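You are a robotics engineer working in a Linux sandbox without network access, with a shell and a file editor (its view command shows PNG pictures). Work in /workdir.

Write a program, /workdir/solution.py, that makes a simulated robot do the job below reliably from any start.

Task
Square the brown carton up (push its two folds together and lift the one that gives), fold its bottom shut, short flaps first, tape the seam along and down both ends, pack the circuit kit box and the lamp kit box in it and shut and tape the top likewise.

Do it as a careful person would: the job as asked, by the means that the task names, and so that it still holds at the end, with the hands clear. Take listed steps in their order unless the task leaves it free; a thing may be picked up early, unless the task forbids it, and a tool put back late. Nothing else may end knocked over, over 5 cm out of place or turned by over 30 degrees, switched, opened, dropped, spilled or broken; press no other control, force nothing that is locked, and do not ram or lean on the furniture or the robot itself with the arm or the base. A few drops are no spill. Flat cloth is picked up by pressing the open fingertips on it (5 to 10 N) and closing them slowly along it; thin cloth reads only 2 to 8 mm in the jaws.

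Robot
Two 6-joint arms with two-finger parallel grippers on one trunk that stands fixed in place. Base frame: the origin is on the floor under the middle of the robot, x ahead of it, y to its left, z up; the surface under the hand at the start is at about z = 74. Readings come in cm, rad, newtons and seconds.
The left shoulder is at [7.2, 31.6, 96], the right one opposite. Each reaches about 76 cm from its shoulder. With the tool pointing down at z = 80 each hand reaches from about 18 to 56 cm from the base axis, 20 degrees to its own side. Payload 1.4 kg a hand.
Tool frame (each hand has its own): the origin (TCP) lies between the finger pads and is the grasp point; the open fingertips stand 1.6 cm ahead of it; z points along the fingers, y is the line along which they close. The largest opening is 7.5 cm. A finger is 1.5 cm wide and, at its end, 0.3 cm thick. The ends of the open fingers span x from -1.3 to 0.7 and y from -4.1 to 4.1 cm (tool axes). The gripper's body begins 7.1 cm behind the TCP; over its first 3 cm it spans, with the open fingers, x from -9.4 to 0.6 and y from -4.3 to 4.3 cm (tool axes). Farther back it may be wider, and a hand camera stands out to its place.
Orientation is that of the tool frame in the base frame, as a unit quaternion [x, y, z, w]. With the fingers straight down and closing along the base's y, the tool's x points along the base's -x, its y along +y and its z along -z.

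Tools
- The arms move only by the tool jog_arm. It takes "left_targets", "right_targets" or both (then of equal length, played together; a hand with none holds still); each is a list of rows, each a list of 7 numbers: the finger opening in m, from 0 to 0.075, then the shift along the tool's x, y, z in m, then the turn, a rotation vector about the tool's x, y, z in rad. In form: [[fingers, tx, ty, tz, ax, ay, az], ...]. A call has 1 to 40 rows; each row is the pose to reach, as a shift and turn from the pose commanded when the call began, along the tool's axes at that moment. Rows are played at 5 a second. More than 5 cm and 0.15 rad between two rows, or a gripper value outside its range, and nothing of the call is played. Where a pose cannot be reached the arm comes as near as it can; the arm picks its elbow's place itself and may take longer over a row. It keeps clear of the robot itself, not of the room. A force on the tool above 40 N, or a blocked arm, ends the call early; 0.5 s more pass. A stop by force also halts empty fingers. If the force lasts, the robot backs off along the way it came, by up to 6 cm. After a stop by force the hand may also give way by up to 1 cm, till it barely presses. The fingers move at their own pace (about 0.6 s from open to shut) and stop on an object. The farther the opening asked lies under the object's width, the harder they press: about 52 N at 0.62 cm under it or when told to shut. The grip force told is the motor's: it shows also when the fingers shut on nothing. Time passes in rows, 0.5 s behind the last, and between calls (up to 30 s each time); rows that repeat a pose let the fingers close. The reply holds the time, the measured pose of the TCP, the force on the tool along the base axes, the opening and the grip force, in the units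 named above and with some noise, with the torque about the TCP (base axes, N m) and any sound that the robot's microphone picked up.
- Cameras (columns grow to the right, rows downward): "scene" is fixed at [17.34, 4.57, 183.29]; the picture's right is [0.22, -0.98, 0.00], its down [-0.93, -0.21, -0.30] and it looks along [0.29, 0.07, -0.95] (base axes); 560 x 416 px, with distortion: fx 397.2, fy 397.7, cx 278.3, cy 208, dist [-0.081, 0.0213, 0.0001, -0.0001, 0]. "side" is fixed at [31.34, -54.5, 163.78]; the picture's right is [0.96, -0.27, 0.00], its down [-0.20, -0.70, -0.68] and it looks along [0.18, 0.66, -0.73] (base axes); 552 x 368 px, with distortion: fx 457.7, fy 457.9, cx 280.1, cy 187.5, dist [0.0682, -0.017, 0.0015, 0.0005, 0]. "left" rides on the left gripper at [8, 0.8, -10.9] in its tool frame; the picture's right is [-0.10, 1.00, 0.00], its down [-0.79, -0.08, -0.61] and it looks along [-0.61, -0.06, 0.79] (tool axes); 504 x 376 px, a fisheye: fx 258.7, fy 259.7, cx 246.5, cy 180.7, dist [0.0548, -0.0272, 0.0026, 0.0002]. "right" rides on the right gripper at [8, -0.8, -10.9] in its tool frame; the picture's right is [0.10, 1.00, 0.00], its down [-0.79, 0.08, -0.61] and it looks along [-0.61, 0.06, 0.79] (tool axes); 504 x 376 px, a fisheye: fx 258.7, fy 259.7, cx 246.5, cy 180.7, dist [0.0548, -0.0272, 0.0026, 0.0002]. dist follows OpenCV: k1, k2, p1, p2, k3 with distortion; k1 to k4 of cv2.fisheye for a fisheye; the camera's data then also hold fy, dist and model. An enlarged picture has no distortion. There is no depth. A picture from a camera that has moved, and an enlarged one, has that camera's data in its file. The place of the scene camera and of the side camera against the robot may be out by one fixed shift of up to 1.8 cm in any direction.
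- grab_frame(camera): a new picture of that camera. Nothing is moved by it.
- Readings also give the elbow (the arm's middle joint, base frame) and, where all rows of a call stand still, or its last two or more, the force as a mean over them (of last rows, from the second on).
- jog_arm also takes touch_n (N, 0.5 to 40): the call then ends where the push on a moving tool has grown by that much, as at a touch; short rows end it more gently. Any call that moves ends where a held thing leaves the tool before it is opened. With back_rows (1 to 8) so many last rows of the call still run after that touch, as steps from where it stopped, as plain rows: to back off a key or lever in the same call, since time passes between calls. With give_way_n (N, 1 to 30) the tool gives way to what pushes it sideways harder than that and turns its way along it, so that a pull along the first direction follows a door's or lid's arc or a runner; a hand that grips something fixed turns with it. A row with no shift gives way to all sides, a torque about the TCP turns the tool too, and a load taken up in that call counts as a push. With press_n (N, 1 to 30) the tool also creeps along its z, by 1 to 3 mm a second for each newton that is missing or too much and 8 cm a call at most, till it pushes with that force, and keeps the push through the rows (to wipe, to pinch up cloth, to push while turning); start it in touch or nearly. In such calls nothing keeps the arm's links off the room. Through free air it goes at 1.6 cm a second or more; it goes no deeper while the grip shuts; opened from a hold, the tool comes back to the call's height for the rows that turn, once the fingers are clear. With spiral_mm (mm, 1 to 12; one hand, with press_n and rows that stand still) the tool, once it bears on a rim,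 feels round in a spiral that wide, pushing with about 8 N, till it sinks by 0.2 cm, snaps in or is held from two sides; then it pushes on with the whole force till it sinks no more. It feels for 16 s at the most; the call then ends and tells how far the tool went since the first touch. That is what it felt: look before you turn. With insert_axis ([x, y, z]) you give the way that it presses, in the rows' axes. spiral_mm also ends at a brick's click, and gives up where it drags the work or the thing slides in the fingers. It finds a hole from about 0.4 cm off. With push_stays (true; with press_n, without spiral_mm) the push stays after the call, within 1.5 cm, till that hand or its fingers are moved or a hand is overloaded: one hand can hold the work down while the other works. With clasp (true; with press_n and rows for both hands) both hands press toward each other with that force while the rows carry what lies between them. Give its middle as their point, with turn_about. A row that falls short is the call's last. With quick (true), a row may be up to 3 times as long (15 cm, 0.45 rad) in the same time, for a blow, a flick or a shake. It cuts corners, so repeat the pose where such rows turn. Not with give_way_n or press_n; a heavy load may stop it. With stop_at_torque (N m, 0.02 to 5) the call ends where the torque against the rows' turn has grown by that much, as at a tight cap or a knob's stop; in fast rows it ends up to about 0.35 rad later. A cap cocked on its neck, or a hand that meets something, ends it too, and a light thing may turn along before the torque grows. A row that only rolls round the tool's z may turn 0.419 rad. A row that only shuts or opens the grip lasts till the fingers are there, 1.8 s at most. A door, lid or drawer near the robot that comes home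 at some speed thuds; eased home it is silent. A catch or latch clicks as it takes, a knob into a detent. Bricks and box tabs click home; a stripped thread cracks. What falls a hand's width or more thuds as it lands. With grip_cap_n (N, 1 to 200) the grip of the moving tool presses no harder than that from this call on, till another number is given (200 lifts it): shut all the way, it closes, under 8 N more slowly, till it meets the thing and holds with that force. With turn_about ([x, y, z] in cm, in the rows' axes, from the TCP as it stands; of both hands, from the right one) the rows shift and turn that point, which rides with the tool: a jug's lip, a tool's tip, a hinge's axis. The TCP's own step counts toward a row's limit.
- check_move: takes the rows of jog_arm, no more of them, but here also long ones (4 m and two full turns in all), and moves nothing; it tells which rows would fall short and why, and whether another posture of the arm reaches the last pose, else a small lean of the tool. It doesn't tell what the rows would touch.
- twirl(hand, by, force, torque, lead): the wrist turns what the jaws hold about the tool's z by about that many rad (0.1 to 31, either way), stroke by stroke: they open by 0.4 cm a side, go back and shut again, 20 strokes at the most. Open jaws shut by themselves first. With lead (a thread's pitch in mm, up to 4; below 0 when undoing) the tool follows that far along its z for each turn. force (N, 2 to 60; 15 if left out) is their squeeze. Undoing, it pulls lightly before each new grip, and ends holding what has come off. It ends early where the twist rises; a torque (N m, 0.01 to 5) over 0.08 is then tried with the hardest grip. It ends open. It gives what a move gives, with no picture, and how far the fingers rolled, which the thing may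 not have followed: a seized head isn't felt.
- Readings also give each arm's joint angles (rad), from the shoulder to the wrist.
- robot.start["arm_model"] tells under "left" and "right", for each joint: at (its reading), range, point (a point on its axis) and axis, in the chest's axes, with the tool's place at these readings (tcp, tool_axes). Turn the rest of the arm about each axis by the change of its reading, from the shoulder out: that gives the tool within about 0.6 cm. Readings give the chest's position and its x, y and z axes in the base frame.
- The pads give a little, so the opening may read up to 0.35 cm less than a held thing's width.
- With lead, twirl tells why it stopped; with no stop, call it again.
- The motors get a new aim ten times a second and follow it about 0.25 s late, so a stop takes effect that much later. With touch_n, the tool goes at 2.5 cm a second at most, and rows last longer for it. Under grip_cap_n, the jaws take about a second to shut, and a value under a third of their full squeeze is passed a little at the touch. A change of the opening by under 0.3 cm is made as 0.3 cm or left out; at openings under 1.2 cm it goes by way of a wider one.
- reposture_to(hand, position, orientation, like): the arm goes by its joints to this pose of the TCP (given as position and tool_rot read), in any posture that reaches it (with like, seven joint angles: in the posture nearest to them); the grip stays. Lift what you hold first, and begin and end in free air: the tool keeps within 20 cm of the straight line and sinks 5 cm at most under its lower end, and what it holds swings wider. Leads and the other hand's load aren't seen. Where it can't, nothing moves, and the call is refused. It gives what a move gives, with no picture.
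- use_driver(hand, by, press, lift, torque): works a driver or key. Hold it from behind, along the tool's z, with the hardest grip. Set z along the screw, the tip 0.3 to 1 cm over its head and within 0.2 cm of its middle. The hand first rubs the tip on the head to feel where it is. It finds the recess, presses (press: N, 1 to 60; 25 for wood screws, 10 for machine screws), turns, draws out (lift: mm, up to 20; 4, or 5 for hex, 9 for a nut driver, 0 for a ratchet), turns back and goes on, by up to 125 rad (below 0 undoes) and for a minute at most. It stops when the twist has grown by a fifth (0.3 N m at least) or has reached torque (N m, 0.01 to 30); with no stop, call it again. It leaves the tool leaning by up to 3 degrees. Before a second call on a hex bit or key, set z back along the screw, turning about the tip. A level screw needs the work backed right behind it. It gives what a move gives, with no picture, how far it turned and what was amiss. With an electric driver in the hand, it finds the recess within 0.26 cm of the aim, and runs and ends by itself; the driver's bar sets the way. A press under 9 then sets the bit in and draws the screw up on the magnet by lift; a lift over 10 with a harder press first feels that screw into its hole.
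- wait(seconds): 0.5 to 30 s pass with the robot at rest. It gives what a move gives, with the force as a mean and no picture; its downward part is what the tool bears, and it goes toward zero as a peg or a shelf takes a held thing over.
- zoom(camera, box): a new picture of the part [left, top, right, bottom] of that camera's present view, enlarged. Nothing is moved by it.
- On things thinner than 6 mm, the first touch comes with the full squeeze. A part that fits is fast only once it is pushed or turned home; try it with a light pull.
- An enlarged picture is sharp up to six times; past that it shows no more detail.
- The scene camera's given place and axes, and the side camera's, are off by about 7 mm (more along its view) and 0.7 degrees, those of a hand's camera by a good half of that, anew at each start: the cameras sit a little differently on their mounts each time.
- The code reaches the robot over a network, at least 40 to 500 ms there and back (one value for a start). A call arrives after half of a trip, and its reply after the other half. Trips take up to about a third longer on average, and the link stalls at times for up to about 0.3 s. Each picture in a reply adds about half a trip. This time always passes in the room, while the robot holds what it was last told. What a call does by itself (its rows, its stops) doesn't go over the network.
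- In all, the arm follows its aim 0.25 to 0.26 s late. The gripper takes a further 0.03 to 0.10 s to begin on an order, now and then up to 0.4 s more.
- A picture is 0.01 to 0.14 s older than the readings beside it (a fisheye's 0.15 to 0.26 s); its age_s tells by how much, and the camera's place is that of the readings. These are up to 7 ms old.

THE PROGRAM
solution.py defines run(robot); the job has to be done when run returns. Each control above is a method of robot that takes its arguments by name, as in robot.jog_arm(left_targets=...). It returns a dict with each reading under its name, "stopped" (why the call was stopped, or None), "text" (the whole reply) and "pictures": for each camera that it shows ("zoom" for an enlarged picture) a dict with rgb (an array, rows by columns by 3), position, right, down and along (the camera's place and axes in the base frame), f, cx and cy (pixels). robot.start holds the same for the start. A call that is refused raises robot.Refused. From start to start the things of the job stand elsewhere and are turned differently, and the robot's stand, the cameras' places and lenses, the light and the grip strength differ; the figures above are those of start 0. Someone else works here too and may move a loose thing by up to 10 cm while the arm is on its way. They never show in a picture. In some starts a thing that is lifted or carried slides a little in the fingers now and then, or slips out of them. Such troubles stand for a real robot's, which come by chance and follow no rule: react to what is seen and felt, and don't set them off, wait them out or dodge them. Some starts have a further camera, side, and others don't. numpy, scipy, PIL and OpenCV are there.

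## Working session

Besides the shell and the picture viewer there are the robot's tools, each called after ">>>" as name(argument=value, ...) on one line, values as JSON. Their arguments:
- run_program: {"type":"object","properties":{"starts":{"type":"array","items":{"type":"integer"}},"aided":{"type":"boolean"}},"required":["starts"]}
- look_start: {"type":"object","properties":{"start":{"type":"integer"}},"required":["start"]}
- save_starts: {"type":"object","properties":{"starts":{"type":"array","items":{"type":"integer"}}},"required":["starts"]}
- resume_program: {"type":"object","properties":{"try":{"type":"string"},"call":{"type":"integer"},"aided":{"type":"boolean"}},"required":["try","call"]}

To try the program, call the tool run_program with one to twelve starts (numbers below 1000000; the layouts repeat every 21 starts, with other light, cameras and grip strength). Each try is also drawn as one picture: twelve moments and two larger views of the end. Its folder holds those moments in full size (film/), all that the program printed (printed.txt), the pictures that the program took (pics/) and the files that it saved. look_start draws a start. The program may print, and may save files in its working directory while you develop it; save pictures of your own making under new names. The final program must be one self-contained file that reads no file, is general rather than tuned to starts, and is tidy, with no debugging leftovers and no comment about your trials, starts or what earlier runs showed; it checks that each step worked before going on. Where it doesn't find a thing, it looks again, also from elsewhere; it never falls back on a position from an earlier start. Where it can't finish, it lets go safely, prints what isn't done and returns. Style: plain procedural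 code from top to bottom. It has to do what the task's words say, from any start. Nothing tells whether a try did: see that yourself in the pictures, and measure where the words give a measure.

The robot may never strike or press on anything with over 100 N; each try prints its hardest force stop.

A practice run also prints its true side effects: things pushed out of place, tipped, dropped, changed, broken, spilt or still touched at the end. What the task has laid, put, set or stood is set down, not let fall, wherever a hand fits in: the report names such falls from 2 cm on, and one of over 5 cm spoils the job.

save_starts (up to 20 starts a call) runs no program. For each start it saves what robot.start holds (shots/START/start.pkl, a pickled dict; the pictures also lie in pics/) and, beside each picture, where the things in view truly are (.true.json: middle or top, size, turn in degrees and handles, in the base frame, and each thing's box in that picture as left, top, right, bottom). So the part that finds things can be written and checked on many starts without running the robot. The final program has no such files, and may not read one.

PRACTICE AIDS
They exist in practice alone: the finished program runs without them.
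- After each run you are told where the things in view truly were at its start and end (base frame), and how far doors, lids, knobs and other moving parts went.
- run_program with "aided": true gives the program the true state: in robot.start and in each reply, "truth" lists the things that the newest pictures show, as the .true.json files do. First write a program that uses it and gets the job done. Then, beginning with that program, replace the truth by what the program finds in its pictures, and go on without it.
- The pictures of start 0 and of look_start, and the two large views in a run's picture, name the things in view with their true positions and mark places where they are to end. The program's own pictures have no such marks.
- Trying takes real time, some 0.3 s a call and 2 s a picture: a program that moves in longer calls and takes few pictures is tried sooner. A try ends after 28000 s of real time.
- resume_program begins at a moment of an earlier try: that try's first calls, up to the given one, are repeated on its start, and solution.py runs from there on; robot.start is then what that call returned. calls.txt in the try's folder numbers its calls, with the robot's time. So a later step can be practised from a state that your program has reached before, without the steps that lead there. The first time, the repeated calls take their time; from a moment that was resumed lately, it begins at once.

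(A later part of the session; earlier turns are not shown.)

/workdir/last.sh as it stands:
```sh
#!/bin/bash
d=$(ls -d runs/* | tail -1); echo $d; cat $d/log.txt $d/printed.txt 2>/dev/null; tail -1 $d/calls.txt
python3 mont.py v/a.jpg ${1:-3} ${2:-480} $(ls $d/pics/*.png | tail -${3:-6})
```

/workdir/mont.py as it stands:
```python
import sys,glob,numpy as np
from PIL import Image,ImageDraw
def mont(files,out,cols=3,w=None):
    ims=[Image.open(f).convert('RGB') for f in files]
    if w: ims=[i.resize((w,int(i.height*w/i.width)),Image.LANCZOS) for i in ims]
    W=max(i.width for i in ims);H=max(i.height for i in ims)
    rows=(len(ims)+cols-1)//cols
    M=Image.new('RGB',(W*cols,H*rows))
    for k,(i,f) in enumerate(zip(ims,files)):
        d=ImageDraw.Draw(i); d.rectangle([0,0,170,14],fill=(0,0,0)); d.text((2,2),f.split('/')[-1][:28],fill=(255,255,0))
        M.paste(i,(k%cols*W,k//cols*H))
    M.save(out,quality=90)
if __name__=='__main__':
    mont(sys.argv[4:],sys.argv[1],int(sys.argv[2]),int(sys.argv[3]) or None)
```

```bash
cd /workdir; ./last.sh 2 560 2
```

```text
runs/077_start2
!! [152] right margin 2.2 clear 20.0 [ 8. 59. 28. 80. 66. 85.]
[154] ready roller true -13.0,0.4,-3.9 l17 read -13.6,0.1,-4.1 l17 F12,-1,-5 dc-0.1,0.1 z86.6 y-171 
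[154]  L 39.0,-8.9,91.9 e-0.3,0.3,-1.5/2 F-0,0,24 g4.8 
!! [154] right margin 3.3 clear 20.5 [ 8. 57. 32. 79. 66. 85.]
[156] press 6 roller true -12.6,0.3,-4.7 l17 read -12.3,-0.0,-4.8 l16 F-18,2,-2 dc-0.1,0.2 z86.6 y-171 
[158] press 8 roller true -12.7,0.3,-4.7 l18 read -12.1,-0.1,-4.8 l16 F-18,2,-4 dc-0.1,0.2 z86.6 y-171 
[160] press 10 roller true -12.4,0.4,-4.2 l17 read -11.9,-0.1,-4.4 l16 F3,-3,-8 dc-0.1,0.2 z86.6 y-171 rip
[162] up roller true -12.6,0.5,-3.4 l18 read -11.9,-0.2,-3.5 l16 F-13,1,-5 dc-0.1,0.1 z86.6 y-171 rip
[164] up roller true -12.6,0.4,-1.8 l21 read -11.9,-0.1,-1.9 l19 F-14,2,-4 dc-0.1,0.1 z86.6 y-171 rip
[166] up roller true -12.5,0.4,-0.5 l24 read -11.8,-0.2,-0.7 l22 F-17,3,-2 dc-0.1,0.1 z86.6 y-171 
  track -0.1,0.0,0.1
[169] high roller true -11.8,-0.2,2.7 l24 read -11.6,-0.4,2.5 l23 F-7,1,-2 dc-0.1,0.1 z86.6 y-171 rip
  track 0.1,0.0,0.2
[172] over roller true -10.0,0.2,2.9 l28 read -9.9,-0.0,2.7 l28 F-10,3,-2 dc-0.1,0.1 z86.6 y-171 
[174] land roller true -9.6,0.4,1.2 l29 read -9.3,0.5,0.6 l28 F-5,2,5 dc-0.0,0.0 z86.6 y-171 
[177] press roller true -9.4,0.3,1.2 l32 read -9.0,0.5,0.7 l30 F-6,0,4 dc-0.0,0.0 z86.6 y-171 
  track -0.0,0.0,0.2
[182] top roller true -3.0,-0.1,1.2 l37 read -2.8,0.0,0.7 l36 F0,-1,1 dc-0.0,0.0 z86.6 y-171 rip, rip, rip
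  track 0.0,-0.0,0.1
[185] top roller true 1.7,-0.0,1.3 l44 read 2.1,0.0,0.7 l42 F-4,1,4 dc-0.0,0.0 z86.6 y-171 rip, rip, rip
  track -0.0,-0.0,-0.1
[188] top roller true 6.5,-0.2,1.2 l47 read 6.9,0.1,0.7 l45 F-4,0,4 dc-0.0,0.0 z86.6 y-171 rip, rip
  track 0.0,-0.0,-0.0
[192] held roller true 6.6,-0.6,1.2 l46 read 6.9,0.1,0.7 l45 F-2,2,4 dc-0.0,0.7 z86.6 y-171 
[192]  L 46.2,-7.6,91.7 e-0.4,0.2,-1.2/1 F-2,1,20 g0.0 
[194] edge roller true 9.7,-0.6,1.3 l50 read 10.2,0.1,0.7 l48 F-2,1,3 dc-0.0,0.7 z86.6 y-171 rip, rip
  track 0.1,-0.7,-0.3
[197] corner roller true 13.4,-1.1,1.2 l53 read 13.5,-0.9,0.9 l52 F-1,0,-3 dc-0.1,0.1 z86.6 y-171 
[199] corner roller true 13.3,-0.3,-0.9 l55 read 13.3,-0.1,-1.2 l54 F-1,-1,-2 dc-0.1,0.1 z86.6 y-171 
[201] wall roller true 8.7,0.4,2.7 l67 read 8.5,1.1,2.5 l67 F0,1,-3 dc-0.1,0.1 z86.6 y-171 rip
[203] down roller true 6.5,-0.6,1.1 l66 read 6.7,-0.4,0.5 l65 F-1,2,4 dc-0.1,0.1 z86.6 y-171 rip
[205] down roller true 5.8,-1.1,1.2 l70 read 6.2,-0.6,0.0 l67 F2,1,6 dc-0.1,0.1 z86.6 y-171 
[207] tilt roller true 4.6,-0.9,1.2 l64 read 5.3,-1.5,-0.3 l61 F5,3,6 dc-0.1,-0.0 z86.6 y-171 rip
[209] tilt roller true 3.3,-0.4,1.1 l55 read 3.8,-0.9,0.1 l52 F2,-1,5 dc-0.1,0.1 z86.6 y-171 rip
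[211] tilt roller true 1.9,0.1,1.2 l49 read 2.5,-0.2,0.2 l46 F2,-1,5 dc-0.1,0.2 z86.6 y-171 
[213] heard snap
flaps 43.7,-9.0,-171.8,90.0,90.0 0.08,0.07,0.55,10.00,10.00 1.0
[222]  c 43.8,-9.1,86.6 y-171 t90 wall 89 89 b(lrfb) 90 90 90 90 t(lrfb) - -0 2 1
223 368.1 s zoom
```

```bash
cd /workdir && cat src/ORDER && wc -l src/*.py && cat src/kin.py src/motion.py
```

```text
kin.py motion.py sight.py dev.py kits.py square.py fold.py tape.py steps.py
   94 src/dev.py
  128 src/fold.py
  224 src/kin.py
   93 src/kits.py
  143 src/motion.py
  375 src/sight.py
  167 src/square.py
    1 src/steps.py
  183 src/tape.py
 1408 total
import itertools
import re

import cv2
import numpy as np
from scipy.spatial.transform import Rotation


# All lengths are in cm. Poses are 4 x 4 matrices in the base frame.
HANDS = ("left", "right")
UP = np.array([0.0, 0.0, 1.0])
TABLE = 74.0
BASE = {"left": np.array([6.0, 30.0, 96.0]), "right": np.array([6.0, -30.0, 96.0])}
WRIST = np.array([-4.4, 0.0, -16.63])
TOOL0 = np.array([[0.0, 0, 1], [0, 1, 0], [-1, 0, 0]])
LOW = np.array([-2.57, -1.53, 0.33, -1.53, -1.53, -2.05])
HIGH = np.array([2.57, 2.05, 3.045, 1.53, 1.53, 2.05])
STIFF = np.array([250.0, 350.0, 350.0, 17.0, 15.0, 15.0])
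FLEX = np.radians([0.0, 0.04, 0.035, 0.3, 0.2, 2.5])


# ---------------------------------------------------------------- geometry

def unit(v):
    return np.asarray(v, float) / np.linalg.norm(v)


def cross(a, b):
    return np.array([a[1] * b[2] - a[2] * b[1], a[2] * b[0] - a[0] * b[2], a[0] * b[1] - a[1] * b[0]])


def spin(axis, rad):
    c, s = np.cos(rad), np.sin(rad)
    return np.array([[[1, 0, 0], [0, c, -s], [0, s, c]], [[c, 0, s], [0, 1, 0], [-s, 0, c]], [[c, -s, 0], [s, c, 0], [0, 0, 1]]]["xyz".index(axis)])


def rot(axis, deg):
    return spin(axis, np.radians(deg))


def frame(p, R=np.eye(3)):
    T = np.eye(4)
    T[:3, :3], T[:3, 3] = R, p
    return T


def twist(v):
    """The pose of a shift and a rotation vector."""
    return frame(v[:3], cv2.Rodrigues(np.array(v[3:6], float))[0])


def turn_of(R):
    return Rotation.from_matrix(R[:3, :3]).as_rotvec()


def at(T, p):
    return np.asarray(p, float) @ T[:3, :3].T + T[:3, 3]


def inv(T):
    return frame(-T[:3, 3] @ T[:3, :3], T[:3, :3].T)


def blend(A, B, s):
    R = A[:3, :3] @ cv2.Rodrigues(s * turn_of(inv(A) @ B))[0]
    return frame(A[:3, 3] + s * (B[:3, 3] - A[:3, 3]), R)


def apart(A, B):
    cosine = (np.trace(A[:3, :3].T @ B[:3, :3]) - 1) / 2
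    return np.linalg.norm(A[:3, 3] - B[:3, 3]), np.arccos(np.clip(cosine, -1, 1))


def tool(heading, down, roll=0.0):
    """Fingers along a compass heading and pitched down; at roll 0 the jaws are level and the camera is underneath."""
    return rot("z", heading) @ rot("y", down) @ rot("x", roll) @ TOOL0


def tip(point, R, spot=(-0.3, 0.0, 1.6)):
    """The tool pose that puts a spot of the tool (the fingertips if none is named) at a point."""
    return frame(np.asarray(point, float) - R @ spot, R)


# ---------------------------------------------------------------- arm model

def chain(hand, q):
    """Points on the six joint axes, the axes and the tool pose, for joint angles q."""
    R1 = spin("z", q[0])
    R2 = R1 @ spin("y", q[1])
    R3 = R2 @ spin("y", q[2] - np.pi / 2)
    R4 = R3 @ spin("y", q[3])
    R5 = R4 @ spin("z", q[4])
    R = R5 @ spin("x", q[5]) @ TOOL0
    shoulder = BASE[hand] + 2 * R1[:, 0]
    elbow = shoulder + 26.4 * R2[:, 2]
    cuff = elbow + R3 @ [24.5, 0, 6]
    wrist = cuff + 7.4 * R4[:, 0]
    points = np.array([BASE[hand], shoulder, elbow, cuff, wrist, wrist])
    axes = np.array([UP, R1[:, 1], R1[:, 1], R1[:, 1], R4[:, 2], R5[:, 0]])
    return points, axes, frame(wrist - R @ WRIST, R)


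def joints(hand, T):
    """Joint angles for a tool pose, and the reach to spare."""
    w = at(T, WRIST) - BASE[hand]
    a1 = np.arctan2(w[1], w[0])
    M = spin("z", -a1) @ T[:3, :3] @ TOOL0.T
    a5 = np.arcsin(np.clip(M[1, 0], -1, 1))
    pitch = np.arctan2(-M[2, 0], M[0, 0])
    a6 = np.arctan2(-M[1, 2], M[1, 1])
    r = np.hypot(w[0], w[1]) - 2.0 - 7.4 * np.cos(pitch)
    h = w[2] + 7.4 * np.sin(pitch)
    d = np.hypot(r, h)
    upper, fore = 26.4, np.hypot(24.5, 6.0)
    bend = np.arccos(np.clip((d * d - upper * upper - fore * fore) / (2 * upper * fore), -1, 1))
    a2 = np.arctan2(r, h) - np.arctan2(fore * np.sin(bend), upper + fore * np.cos(bend))
    a3 = bend + np.arctan2(6.0, 24.5)
    a4 = (pitch - (a2 + a3 - np.pi / 2) + np.pi) % (2 * np.pi) - np.pi
    return np.array([a1, a2, a3, a4, a5, a6]), upper + fore - d


def torques(points, axes, force, point):
    """Joint torques (N m) of a force (N) at a point."""
    return np.einsum("ij,ij->i", axes, np.cross(point - points, force)) / 100


def droop(hand, q):
    """How far the arm's own weight bends each joint behind its reading."""
    P, A, T = chain(hand, q)
    masses = [((P[1] + P[2]) / 2, 1.2), ((P[2] + P[3]) / 2, 1.0), ((P[3] + P[4]) / 2, 0.45), (P[4] + 3 * A[5], 0.4), (at(T, [-4, 0, -9]), 0.7)]
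    return FLEX * sum(torques(P, A, -9.8 * kg * UP, p) * (np.arange(6) <= link + 1) for link, (p, kg) in enumerate(masses))


ARM = {hand: {"zero": np.zeros(6), "stand": np.eye(4), "mount": np.eye(4), "load": (0.0, np.zeros(3))} for hand in HANDS}


def true_pose(hand, q):
    """Where the tool is when the joints read q."""
    return ARM[hand]["stand"] @ chain(hand, q + ARM[hand]["zero"] + droop(hand, q))[2]


def reading_for(hand, T):
    """What the joints read when the tool is at T, and the reach to spare."""
    q, spare = joints(hand, inv(ARM[hand]["stand"]) @ T)
    q = q - ARM[hand]["zero"]
    return q - droop(hand, q), spare


def margin(hand, T):
    """Room to the nearest joint limit in degrees; a centimetre of spare reach counts as 5."""
    q, spare = joints(hand, inv(ARM[hand]["stand"]) @ T)
    q = q - ARM[hand]["zero"]
    return min(np.degrees(min((q - LOW).min(), (HIGH - q).min())), 5 * spare)


def swing(hand, A, B, n=8):
    """Poses from A to B with the joints turning evenly."""
    a, b = reading_for(hand, A)[0], reading_for(hand, B)[0]
    return [true_pose(hand, a + s * (b - a)) for s in np.linspace(0, 1, n + 1)[1:-1]] + [B]


def aside(hand, T, deg):
    """A pose swung about the arm's first joint."""
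    return frame(BASE[hand], rot("z", deg)) @ frame(-BASE[hand]) @ T


def balls(hand, T, gap):
    """The hand, its camera and the forearm as rows of x, y, z and radius."""
    finger = [(-0.3, 1.0, 0.6), (-0.6, -0.5, 0.8), (-0.3, -2.5, 0.9), (-2.2, -2.5, 0.9), (-0.5, -5, 1.1), (-3, -5, 1.1),
              (-5, -5.5, 1.1), (-8.3, -7.3, 1.1), (-4.4, -7.3, 1.1), (-0.5, -7.3, 1.1)]
    side = 0.8 if hand == "left" else -0.8
    B = [[x, s * (gap / 2 + r - 0.4), z, r] for s in (-1, 1) for x, z, r in finger]
    B += [[x, y, -8.8, 1.5] for x in (-8, -4.4, -0.8) for y in (-2.9, 0, 2.9)]
    B += [[-4.4, 0, z, 3.2] for z in (-12, -16, -19.5)]
    B = np.array(B + [[2, side, -11.3, 0.7], [5, side, -11.3, 0.7], [8.6, side, -11.4, 1.7]])
    B[:, :3] = at(T, B[:, :3])
    P, A, _ = chain(hand, joints(hand, T)[0])
    arm = [[*(P[4] + 6 * A[4]), 3.5], [*P[3], 4.0]] + [[*(P[3] + s * (P[2] - P[3])), 3.8] for s in (0.25, 0.5, 0.75, 1)]
    return np.vstack([B, arm])


def gap_to(B, box, half):
    """Distance from each ball to a box with that pose and those half sizes."""
    q = np.abs(at(inv(box), B[:, :3])) - half
    return np.linalg.norm(np.maximum(q, 0), axis=1) + np.minimum(q.max(1), 0) - B[:, 3]


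def hand_gap(left, right, left_gap=0.0, right_gap=0.0):
    A, B = balls("left", left, left_gap), balls("right", right, right_gap)
    return (np.linalg.norm(A[:, None, :3] - B[None, :, :3], axis=2) - A[:, None, 3] - B[None, :, 3]).min()


BEAM = (frame([3, 0, 85]), np.array([13.5, 44, 4.5]))


def clear(hand, T, gap, boxes=()):
    """Room between an arm and the table, the robot's own beam and the given boxes."""
    B = balls(hand, T, gap)
    behind = (B[:, :3] - T[:3, 3]) @ T[:3, 2] < -4
    return min([(B[behind, 2] - B[behind, 3] - TABLE).min()] + [gap_to(B, *box).min() for box in [BEAM, *boxes]])


def ease(hand, poses, gap=0.0, boxes=(), least=-np.inf):
    """How easily a hand takes some poses, up to 12: its joints' margin, with each centimetre of room counted as 5.
    The count is given up once it falls under the least that matters."""
    worst = 12.0
    for T in poses:
        worst = min(worst, margin(hand, T)) if worst > least else worst
    for T in poses:
        worst = min(worst, 5 * clear(hand, T, gap, boxes)) if worst > least else worst
    return worst


def choose(options, score):
    """The best of some (cost, option) pairs, by score(option, least) less the cost, and its score."""
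    best = (-np.inf, None, -np.inf)
    for cost, option in sorted(options, key=lambda pair: pair[0]):
        if 12 - cost <= best[0]:
            break
        value = score(option, best[0] + cost)
        if value - cost > best[0]:
            best = (value - cost, option, value)
    return best[1:]


# ---------------------------------------------------------------- moving

STATE = {}
NO_PUSH = (np.zeros(3), np.array([0.0, 0.0, 1.6]))


def note(reply):
    """Keep the readings of a reply."""
    STATE["heard"] = STATE.get("heard", "") + str(reply.get("heard") or "")
    for hand, arm in ARM.items():
        if hand + "_position" in reply:
            arm["read"] = frame(reply[hand + "_position"], Rotation.from_quat(reply[hand + "_tool_rot"]).as_matrix())
            arm["q"] = joints(hand, arm["read"])[0]
            arm["pose"] = true_pose(hand, arm["q"])
            arm["force"] = np.array(reply[hand + "_force"])
            arm["gap"] = reply[hand + "_finger_gap"]
    return reply


def call(name, **arguments):
    return note(getattr(STATE["robot"], name)(**arguments))


def adopt(hand):
    """Take the measured pose as the commanded one."""
    arm = ARM[hand]
    arm.update(sent=arm["read"], aim=arm["pose"], trim=np.zeros(6), lead=np.zeros(6), push=NO_PUSH)


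def resync(hand, T=None):
    """Give the controller an absolute pose, so that what it was told last is known again."""
    arm = ARM[hand]
    T = arm["pose"] if T is None else T
    carried = lead(hand, T, *NO_PUSH)
    sent = chain(hand, np.clip(reading_for(hand, T)[0] + carried, LOW, HIGH))[2]
    call("reposture_to", hand=hand, position=sent[:3, 3].tolist(), orientation=Rotation.from_matrix(sent[:3, :3]).as_quat().tolist())
    arm.update(sent=sent, aim=T, trim=np.zeros(6), lead=carried, push=NO_PUSH)


def lead(hand, T, force, spot):
    """How far each soft joint has to be told beyond its place to bear its load and to exert a force with a spot of the tool."""
    P, A, _ = chain(hand, joints(hand, T)[0])
    weight, centre = ARM[hand]["load"]
    return (torques(P, A, force, at(T, spot)) + torques(P, A, weight * UP, at(T, centre))) / STIFF


def lag(hand):
    """How far each joint is from where the aim needs it, leaving out the direction in which the tool pushes."""
    arm = ARM[hand]
    force, spot = arm["push"]
    along = force / max(np.linalg.norm(force), 1e-9)
    short = along * (along @ (at(arm["pose"], spot) - at(arm["aim"], spot)))
    return reading_for(hand, frame(short) @ arm["aim"])[0] - arm["q"]


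def move(left=None, right=None, step=3.0, turn=0.12, hold=0, fresh=False, learn=(), **options):
    """Move one hand or both through waypoints; tell why the move was stopped, if it was.

    A waypoint is a pose, (pose, opening), (pose, opening, force) or (pose, opening, force, spot of the tool that exerts
    it); an opening of None stays as it is. The hands reach their n-th waypoints together. The hands named in learn add
    their present lag to a trim of their joints, which lasts until a move is fresh.
    """
    ways = {hand: way if isinstance(way, list) else [way] for hand, way in zip(HANDS, (left, right)) if way is not None}
    count = max(map(len, ways.values()))
    knots = {}
    for hand, way in ways.items():
        arm = ARM[hand]
        trim = np.clip(arm["trim"] + lag(hand), -0.2, 0.2) if hand in learn else arm["trim"]
        knots[hand] = [{key: arm[key] for key in ("aim", "grip", "lead", "trim")}]
        for i, point in enumerate(way + way[-1:] * (count - len(way))):
            point = point if isinstance(point, tuple) else (point,)
            pose, grip, force, spot = point + (None, *NO_PUSH)[len(point) - 1:]
            knots[hand].append({"aim": pose, "grip": knots[hand][-1]["grip"] if grip is None else grip, "push": (force, spot),
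                                "lead": lead(hand, pose, force, spot), "trim": trim * (1 - fresh * (i + 1) / count)})
    path = {hand: [] for hand in knots}
    for i in range(count):
        parts = 1
        for a, b in (k[i:i + 2] for k in knots.values()):
            far, angle = apart(a["aim"], b["aim"])
            more = np.abs(a["lead"] + a["trim"] - b["lead"] - b["trim"]) @ [50, 50, 40, 25, 18, 5]
            parts = max(parts, int(np.ceil((far + more / 3) / step)), int(np.ceil((angle + more / 25) / turn)))
        for hand, k in knots.items():
            for s in np.arange(1, parts + 1) / parts:
                row = {key: k[i][key] + s * (k[i + 1][key] - k[i][key]) for key in ("grip", "lead", "trim")}
                row.update(aim=blend(k[i]["aim"], k[i + 1]["aim"], s), push=k[i + 1]["push"])
                row["sent"] = chain(hand, np.clip(reading_for(hand, row["aim"])[0] + row["lead"] + row["trim"], LOW, HIGH))[2]
                path[hand].append(row)
    for rows in path.values():
        rows += rows[-1:] * hold
    return play(path, options)


def play(path, options):
    """Send the rows of a path, in as many calls as it takes."""
    done, total = 0, len(next(iter(path.values())))
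    while done < total:
        targets, first = {}, {hand: {key: ARM[hand][key] for key in rows[0]} for hand, rows in path.items()}
        for hand, rows in path.items():
            steps = [(row["grip"], inv(ARM[hand]["sent"]) @ row["sent"]) for row in rows[done:done + 40]]
            targets[hand + "_targets"] = [[float(np.clip(grip, 0, 7.5)) / 100, *(D[:3, 3] / 100).tolist(), *turn_of(D).tolist()] for grip, D in steps]
        stopped = call("jog_arm", **targets, **options)["stopped"]
        if not stopped:
            done = min(done + 40, total)
            for hand, rows in path.items():
                ARM[hand].update(rows[done - 1])
            continue
        found = re.search(r"row (\d+)", stopped)
        reached = min(done + (int(found.group(1)) if found else 1), total)
        for hand, rows in path.items():
            arm = ARM[hand]
            line = [first[hand]] + rows[done:reached]
            passed = [blend(a["sent"], b["sent"], s) for a, b in zip(line, line[1:]) for s in np.linspace(0, 1, 6)]
            sent = min(passed, key=lambda T: np.dot(apart(T, arm["read"]), [1, 10]))
            if "measured one" in stopped and (len(path) == 1 or hand + " hand" in stopped):
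                sent = arm["read"]
            arm.update(sent=sent, aim=true_pose(hand, joints(hand, sent)[0]), trim=np.zeros(6), lead=np.zeros(6), push=NO_PUSH, grip=rows[reached - 1]["grip"])
        if "held thing left" not in stopped:
            return stopped
        done = reached
    return None


def miss(hand):
    """How far the tool is from its aim."""
    return ARM[hand]["pose"][:3, 3] - ARM[hand]["aim"][:3, 3]


def settle(*hands, rounds=3, within=0.15):
    """Trim the joints until the tools are at their aims."""
    for _ in range(rounds):
        ways = {}
        for hand in hands:
            arm = ARM[hand]
            if np.dot(apart(arm["pose"], true_pose(hand, arm["q"] + lag(hand))), [1, 6]) > within:
                ways[hand] = (arm["aim"], None, *arm["push"])
        if not ways or move(**ways, step=1.0, hold=1, learn=hands):
            break


def shifted(hand, by):
    return frame(by) @ ARM[hand]["aim"]
```

```bash
cd /workdir && cat src/tape.py src/dev.py
```

```text
# ---------------------------------------------------------------- taping

GUN = "tape gun"
GUN_PLANE = frame(2.9 * UP)
GUN_WEIGHT = 4.4


def gun_grasp(pitch):
    return frame([-19, 3.6, 0], tool(0, pitch))


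def gun_at(W, s, h, lean):
    """The gun with its roller at a place by the seam and its handle leaning toward the robot."""
    return W @ frame([s, 0, h], rot("y", lean) @ [[0, -1, 0], [0, 0, 1], [-1, 0, 0]])


def rolling(W, s, h, lean, along=0.0, up=0.0):
    return gun_at(W, s, h, lean) @ STATE["grasp"], None, W[:3, :3] @ [along, 0, up], inv(STATE["grasp"])[:3, 3]


def roller(W):
    return at(inv(W) @ ARM["right"]["pose"], inv(STATE["grasp"])[:3, 3])


def on_tape(W, h, press=0.0):
    """The left fingertips on the far half of the seam."""
    return W @ tip([-4, 0, h], tool(121, 42, -90)), 0, -press * UP


def gun_ease(W, pitch, least=-np.inf):
    """How easily the right hand, holding the gun at that pitch, takes it up and follows the seam."""
    grasp, worst = gun_grasp(pitch), 12.0
    for s, h, lean, push in ((-13.4, -4.2, 17, 0), (13.4, 1.5, 52, 0), (12.5, -5, 55, -12), (-12.5, -4.2, 17, 12), (12.5, -5, 41, -8)):
        T = gun_at(W, s, h, lean) @ grasp
        worst = min(worst, margin("right", T))
        if worst > least and push:
            sent = chain("right", reading_for("right", T)[0] + lead("right", T, push * W[:3, 0], inv(grasp)[:3, 3]))[2]
            worst = min(worst, margin("right", sent) + 3, 5 * clear("right", sent, 2.2) - 12)
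        if worst <= least:
            return worst
    return min(worst, ease("right", [placed(*PLACE[GUN], z) @ grasp for z in (2.9, 10)], 5, [], least) + 2)


def taping_place():
    """Where the carton is best shut and taped: the seam has to lie at the right reach and slant for the right arm."""
    others = obstacles("carton", *STATE["packed"])

    def score(option, least):
        W = deck(option[:3])
        foot = placed(*option[:3], 2)
        worst = min(3 * room(rim(foot @ frame([-2, 0, 0]), 9.2, 5)), 4 * distance(rim(foot, 11.2, 7.7), others))
        if worst > least:
            worst = min(worst, gun_ease(W, option[3], least))
        if worst > least:
            worst = min(worst, 2 + ease("left", [on_wall(W, 0)[0], poke(W, -25)[0], poke(W, 88)[0], across(W, 7, 7)[0], across(W, 0, 5)[0], on_tape(W, 4)[0]], 3, others, least - 2))
        if worst > least:
            worst = min(worst, ease("right", [in_corner(W, 6, 0, 54, 0, 0.3)[0], astride(W, 0)[0], astride(W, 90)[0]], 3, others, least))
        return worst

    options = []
    for reach, bearing, slant, pitch in itertools.product(range(38, 47), range(4, 54, 4), range(-32, -7, 4), range(36, 73, 6)):
        x, y, _ = BASE["right"] + rot("z", bearing)[:, 0] * reach
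        options.append((abs(bearing - 30) / 16 + abs(reach - 41) / 4 + abs(slant + 20) / 16 + abs(pitch - 56) / 30, (x, y, bearing + slant - 180, pitch)))
    option, worst = choose(options, score)
    print("tape at", f1(option), "margin", round(worst, 1)) #D
    return np.array(option[:3])


def hold_shut():
    """Bring the left fingertips down on both long flaps and press them flat."""
    W = deck()
    travel(left=across(W, 8, 7.5)[:2])
    move(left=across(W, 6, 7.5), hold=1, learn=["left"])
    move(left=[across(W, 3.8, 7.5), across(W, 2.2, 5.6, 8), across(W, 0.2, 4.8, 14)], step=0.8, hold=2)
    settle("left", rounds=1)
    show("held", "l") #D


def take_gun():
    for _ in range(4):
        find(GUN, ["right"])
        pitch, worst = choose([(abs(p - 56) / 20, p) for p in range(33, 76, 3)], lambda p, least: gun_ease(deck(), p, least))
        print("gun pitch", pitch, "margin", round(worst, 1)) #D
        STATE["grasp"] = gun_grasp(pitch)
        if take("right", GUN, GUN_PLANE @ STATE["grasp"], 5, 2.2):
            ARM["right"]["load"] = (GUN_WEIGHT, at(inv(STATE["grasp"]), [-11.5, 4.5, 0]))
            move(right=raised("right", ARM["right"]["aim"], 12), step=1.5, hold=1, fresh=True)
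            return
    raise Stuck("the tape gun could not be taken up")


def return_gun():
    P = placed(*PLACE[GUN]) @ GUN_PLANE @ STATE["grasp"]
    move(right=swing("right", ARM["right"]["aim"], raised("right", P, 14)) + [frame(2.5 * UP) @ P], hold=1, fresh=True)
    settle("right", rounds=2)
    move(right=frame(-0.2 * UP) @ P, step=0.5, hold=1)
    let_go("right", 5, 12)
    STATE.update(busy=None, width=0) #D


def roll_to(*way, learn=("right",)):
    return move(right=rolling(deck(), *way), step=0.5, turn=0.05, hold=1, learn=learn)


def track():
    """Follow the carton, which may slide a little under the hands."""
    place = locate([look_at("carton")], SHAPES["carton"], PLACE["carton"])
    print("  track", None if place is None else f1(place - PLACE["carton"])) #D
    if place is not None:
        PLACE["carton"] = place


def reach_past(*way):
    """Draw the roller on, against the pull of the tape, until it has come as far along the seam as it should."""
    for _ in range(4):
        roll_to(*way)
        track()
        if roller(deck())[0] > way[0] - 0.5:
            break


def tape():
    """Lay one strip up the far wall, along the seam and down the near wall, and cut it."""
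    W = deck()
    R = W[:3, :3]
    above = rolling(W, -14.5, 3, 30)[0]
    beside = aside("right", above, -18)
    move(right=swing("right", ARM["right"]["aim"], beside) + swing("right", beside, above, 3) + [rolling(W, -14.5, -2, 22)], hold=1)
    move(left=(ARM["left"]["aim"], None, -33 * UP), right=rolling(W, -13.6, -4, 17), step=0.5, hold=1, learn=["right"])
    settle("right", rounds=2, within=0.3)
    glook("ready"); show("", "l") #D
    heard = len(STATE["heard"])
    for push in (6, 8, 10, 12, 14):
        roll_to(-12.4, -4, 17, push, learn=())
        glook(f"press {push}") #D
        if "rip" in STATE["heard"][heard:]:
            break
    for h, lean in ((-2.8, 18), (-1.4, 20), (0, 23)):
        roll_to(-12.4, h, lean, push, 2, learn=())
        glook("up") #D
    track()
    roll_to(-12.4, 3, 25, learn=())
    glook("high") #D
    reach_past(-9.8, 2.6, 27)
    glook("over") #D
    roll_to(-9.3, 1.2, 28, 0, -10)
    glook("land") #D
    roll_to(-8, 1.2, 28, 0, -10)
    glook("press", "side") #D
    move(left=[shifted("left", R @ [3, -2, 2.5]), shifted("left", R @ [6, -14, 6])], fresh=True)
    move(left=swing("left", ARM["left"]["aim"], frame(R @ [3, -16, 8]) @ on_tape(deck(), 0)[0], 3))
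    for s, lean in ((-3, 36), (2, 42), (7, 45)):
        track()
        roll_to(s, 1.2, lean, 0, -10)
        glook("top") #D
    track()
    move(left=[on_tape(deck(), 4), on_tape(deck(), 1)], hold=1)
    move(left=on_tape(deck(), 0, 24), step=0.6, hold=1, learn=["left"])
    glook("held"); show("", "l") #D
    roll_to(10.3, 1.2, 48, 0, -8)
    glook("edge") #D
    reach_past(13.2, 1.2, 52)
    glook("corner") #D
    roll_to(13, -1, 55)
    glook("corner") #D
    roll_to(12.4, -1, 55, -12, learn=())
    glook("wall") #D
    for h in (-3, -5):
        roll_to(12.4, h, 55, -12, -2)
        glook("down") #D
    heard = len(STATE["heard"])
    for lean in (47, 41, 35):
        roll_to(12.4, -5, lean, -8)
        glook("tilt") #D
        if "snap" in STATE["heard"][heard:]:
            break
    W = deck()
    above = rolling(W, 12, 5, 46)[0]
    move(right=[rolling(W, 14, -4, 42), rolling(W, 13.5, 2, 46), above], step=1, fresh=True)
    move(right=swing("right", above, aside("right", above, -25), 3))
    move(left=[shifted("left", 4 * UP), shifted("left", R @ [0, -14, 8])], fresh=True)


import time, pickle, builtins, os
np.set_printoptions(precision=2, suppress=True, linewidth=150)
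LOG = open("log.txt", "a"); DRY = bool(os.environ.get("DRY"))
def print(*a): builtins.print(*a, file=LOG, flush=True)
S = STATE; KEPT = ("ARM", "MOUNT", "TINT", "PLACE", "SHAPES")
def f1(v, n=1): return ",".join(f"{x:.{n}f}" for x in v)
def seen(r):
    if "truth" in r:
        S.setdefault("truth", {}).update({t["name"]: t for t in r["truth"]})
        if r.get("pictures"): S["seen"] = {t["name"] for t in r["truth"]}
_begin, _call, _play, _find, _calibrate, _look = begin, call, play, find, calibrate, look
def begin(robot):
    if RESUME:
        import base64
        st = pickle.loads(base64.b64decode(RESUME))
        for k in KEPT: globals()[k].update(st.pop(k))
        for k in list(PLACE):
            if k not in st["placed"]: del PLACE[k]
        S.update(st, robot=robot)
        if not DRY: note(robot.start)
    else: S.update(n=0); _begin(robot)
    seen(robot.start)
def record():
    with open("states.pkl", "ab") as f: pickle.dump({**{k: v for k, v in S.items() if k != "robot"}, **{k: globals()[k] for k in KEPT}, "placed": list(PLACE)}, f)
def call(name, **kw):
    record(); S["n"] += 1
    r = _call(name, **kw); seen(r)
    for h in HANDS:
        if h + "_ft_torque" in r: ARM[h]["torque"] = np.array(r[h + "_ft_torque"])
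    if r.get("heard") and "rip" not in str(r["heard"]): print(f"[{S['n']}] heard", r["heard"])
    if r.get("stopped") and "as was asked" not in r["stopped"]: print(f"[{S['n']}] STOP", r["stopped"][:150])
    return r
def play(path, options):
    for h, rows in path.items():
        m = min(margin(h, r["aim"]) for r in rows); c = min(clear(h, r["aim"], r["grip"], [b for n in PLACE if n not in ("carton", S.get("busy")) for b in boxes_of(n)]) for r in rows)
        if m < 4 or c < 0.3: print(f"!! [{S['n']}] {h} margin {m:.1f} clear {c:.1f}", np.degrees(reading_for(h, min((r["aim"] for r in rows), key=lambda T: margin(h, T)))[0]).round())
    n = len(next(iter(path.values())))
    g = min(hand_gap(a["sent"], b["sent"], a["grip"], b["grip"]) for a, b in zip(*(path.get(h, [ARM[h]] * n) for h in HANDS)))
    if g < 3.8: print(f"!! [{S['n']}] hands {g:.1f}")
    return _play(path, options)
def find(name, hands=HANDS):
    if DRY: return placed(*PLACE[name])
    n = S["n"]; old = PLACE.get(name); T = _find(name, hands)
    if S["n"] - n > 1 and old is not None: print(f"[{S['n']}] find {name} took {S['n'] - n} calls", f1(old), "->", f1(PLACE[name]))
    return T
_locate = locate
def locate(p, s, g): return np.array(g, float) if DRY else _locate(p, s, g)
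def look(*a, **k): return None if DRY else _look(*a, **k)
def calibrate():
    if DRY:
        L = pickle.load(open("/workdir/layouts.pkl", "rb"))[int(os.environ["DRY"]) % 21]; PLACE.update(L["places"]); S["room"] = L["room"]; park(*HANDS); return
    _calibrate(); print(f"[{S['n']}] calibrated", *(f1(np.degrees(ARM[h]["zero"])) for h in HANDS), *map(f1, PLACE.values()))
    if "brown carton back wall" in S.get("truth", {}):
        b = S["truth"]["brown carton back wall"]; y = np.degrees(np.arctan2(b["axis"][1], b["axis"][0])) + 90
        S["G"] = placed(*PLACE["carton"]) @ frame([7.5, 0, 0], rot("z", .55)) @ inv(placed(*b["centre"][:2], y))
def mine(p): return at(S.get("G", np.eye(4)), p)
def show(tag="", hands=HANDS):
    out = f"[{S['n']}] {tag} "
    for h in hands:
        h = {"l": "left", "r": "right"}.get(h, h); a = ARM[h]
        out += f"{h[0].upper()} {f1(a['pose'][:3,3])} e{f1(miss(h))}/{np.degrees(apart(a['pose'],a['aim'])[1]):.0f} F{f1(a['force'],0)} g{a['gap']:.1f} "
    print(out)
def parts(tag=""):
    T = S.get("truth", {})
    if "brown carton" not in T: return
    g = lambda n: f"{T['brown carton ' + n]['now']:.0f}" if 'brown carton ' + n in S.get("seen", T) else "-"
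    c = T["brown carton"]
    print(f"[{S['n']}] {tag}", f"c {f1(cframe()[0])} y{c['yaw']:.0f} t{c['tilt']}", "wall", g("right wall"), g("left wall"),
          *(e[0] + "(lrfb) " + " ".join(g(f"{s} {e} flap") for s in ("left", "right", "front", "back")) for e in ("bottom", "top")))
def cframe():
    a, b = S["truth"]["brown carton"], S["truth"]["brown carton back wall"]
    return mine((np.array(a["centre"]) + b["centre"]) / 2), a["yaw"]
def snap(tag="", P=None, rad=24):
    if not DRY: look("scene", bounds("carton")[0][:3, 3] if P is None else P, rad); parts(tag)
def gun_true(W):
    g = S["truth"]["red tape gun"]; c, h = (at(inv(W), mine(p)) for p in (g["centre"], g["handles"][0]))
    d = h - c; l = np.degrees(np.arctan2(d[0], d[2])) - 9.8; G = gun_at(np.eye(4), 0, 0, l)
    r = c - at(G, [-14.15, 5.2, 0]); r[1] = c[1] - d[1] * 14.15 / 9.3
    m = inv(deck()) @ ARM["right"]["pose"] @ inv(STATE["grasp"])
    return f"roller true {f1(r)} l{l:.0f} read {f1(m[:3,3])} l{np.degrees(np.arctan2(-m[0,0],-m[2,0])):.0f}"
def glook(tag, cam=None, s=-11, rad=10):
    if DRY: return
    W = deck(); look("scene", at(W, [0, 0, 3]), 26)
    if cam: look2(cam, at(W, [s, 0, -2]), rad)
    c, y = cframe(); V = placed(*c[:2], y, S["top"]); V = V if V[:3, 0] @ W[:3, 0] > 0 else V @ frame([0, 0, 0], rot("z", 180))
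    print(f"[{S['n']}] {tag} {gun_true(V)} F{f1(ARM['right']['force'] @ W[:3, :3], 0)} dc{f1(at(inv(W), c)[:2])} z{c[2]:.1f} y{y:.0f}", S["heard"][S.get("told", 0):]); S["told"] = len(S["heard"])
def look2(cam, P, rad):
    if DRY: return
    w = S.setdefault("side", {k: v for k, v in S["robot"].start.get("pictures", {}).get("side", pickle.load(open("/workdir/shots/2/start.pkl", "rb"))["pictures"]["side"] if DRY else SIDE0).items() if k != "rgb"})
    m = project({"eye": given_pose(w), "lens": lens(w)}, P); h = w["f"] * rad / np.linalg.norm(np.subtract(P, w["position"]))
    call("zoom", camera="side", box=[int(v) for v in np.r_[m - h, m + h]])
SIDE0 = dict(position=[31.34, -54.5, 163.78], right=[0.96, -0.27, 0], down=[-0.20, -0.70, -0.68], along=[0.18, 0.66, -0.73], f=457.7, cx=280.1, cy=187.5)
```

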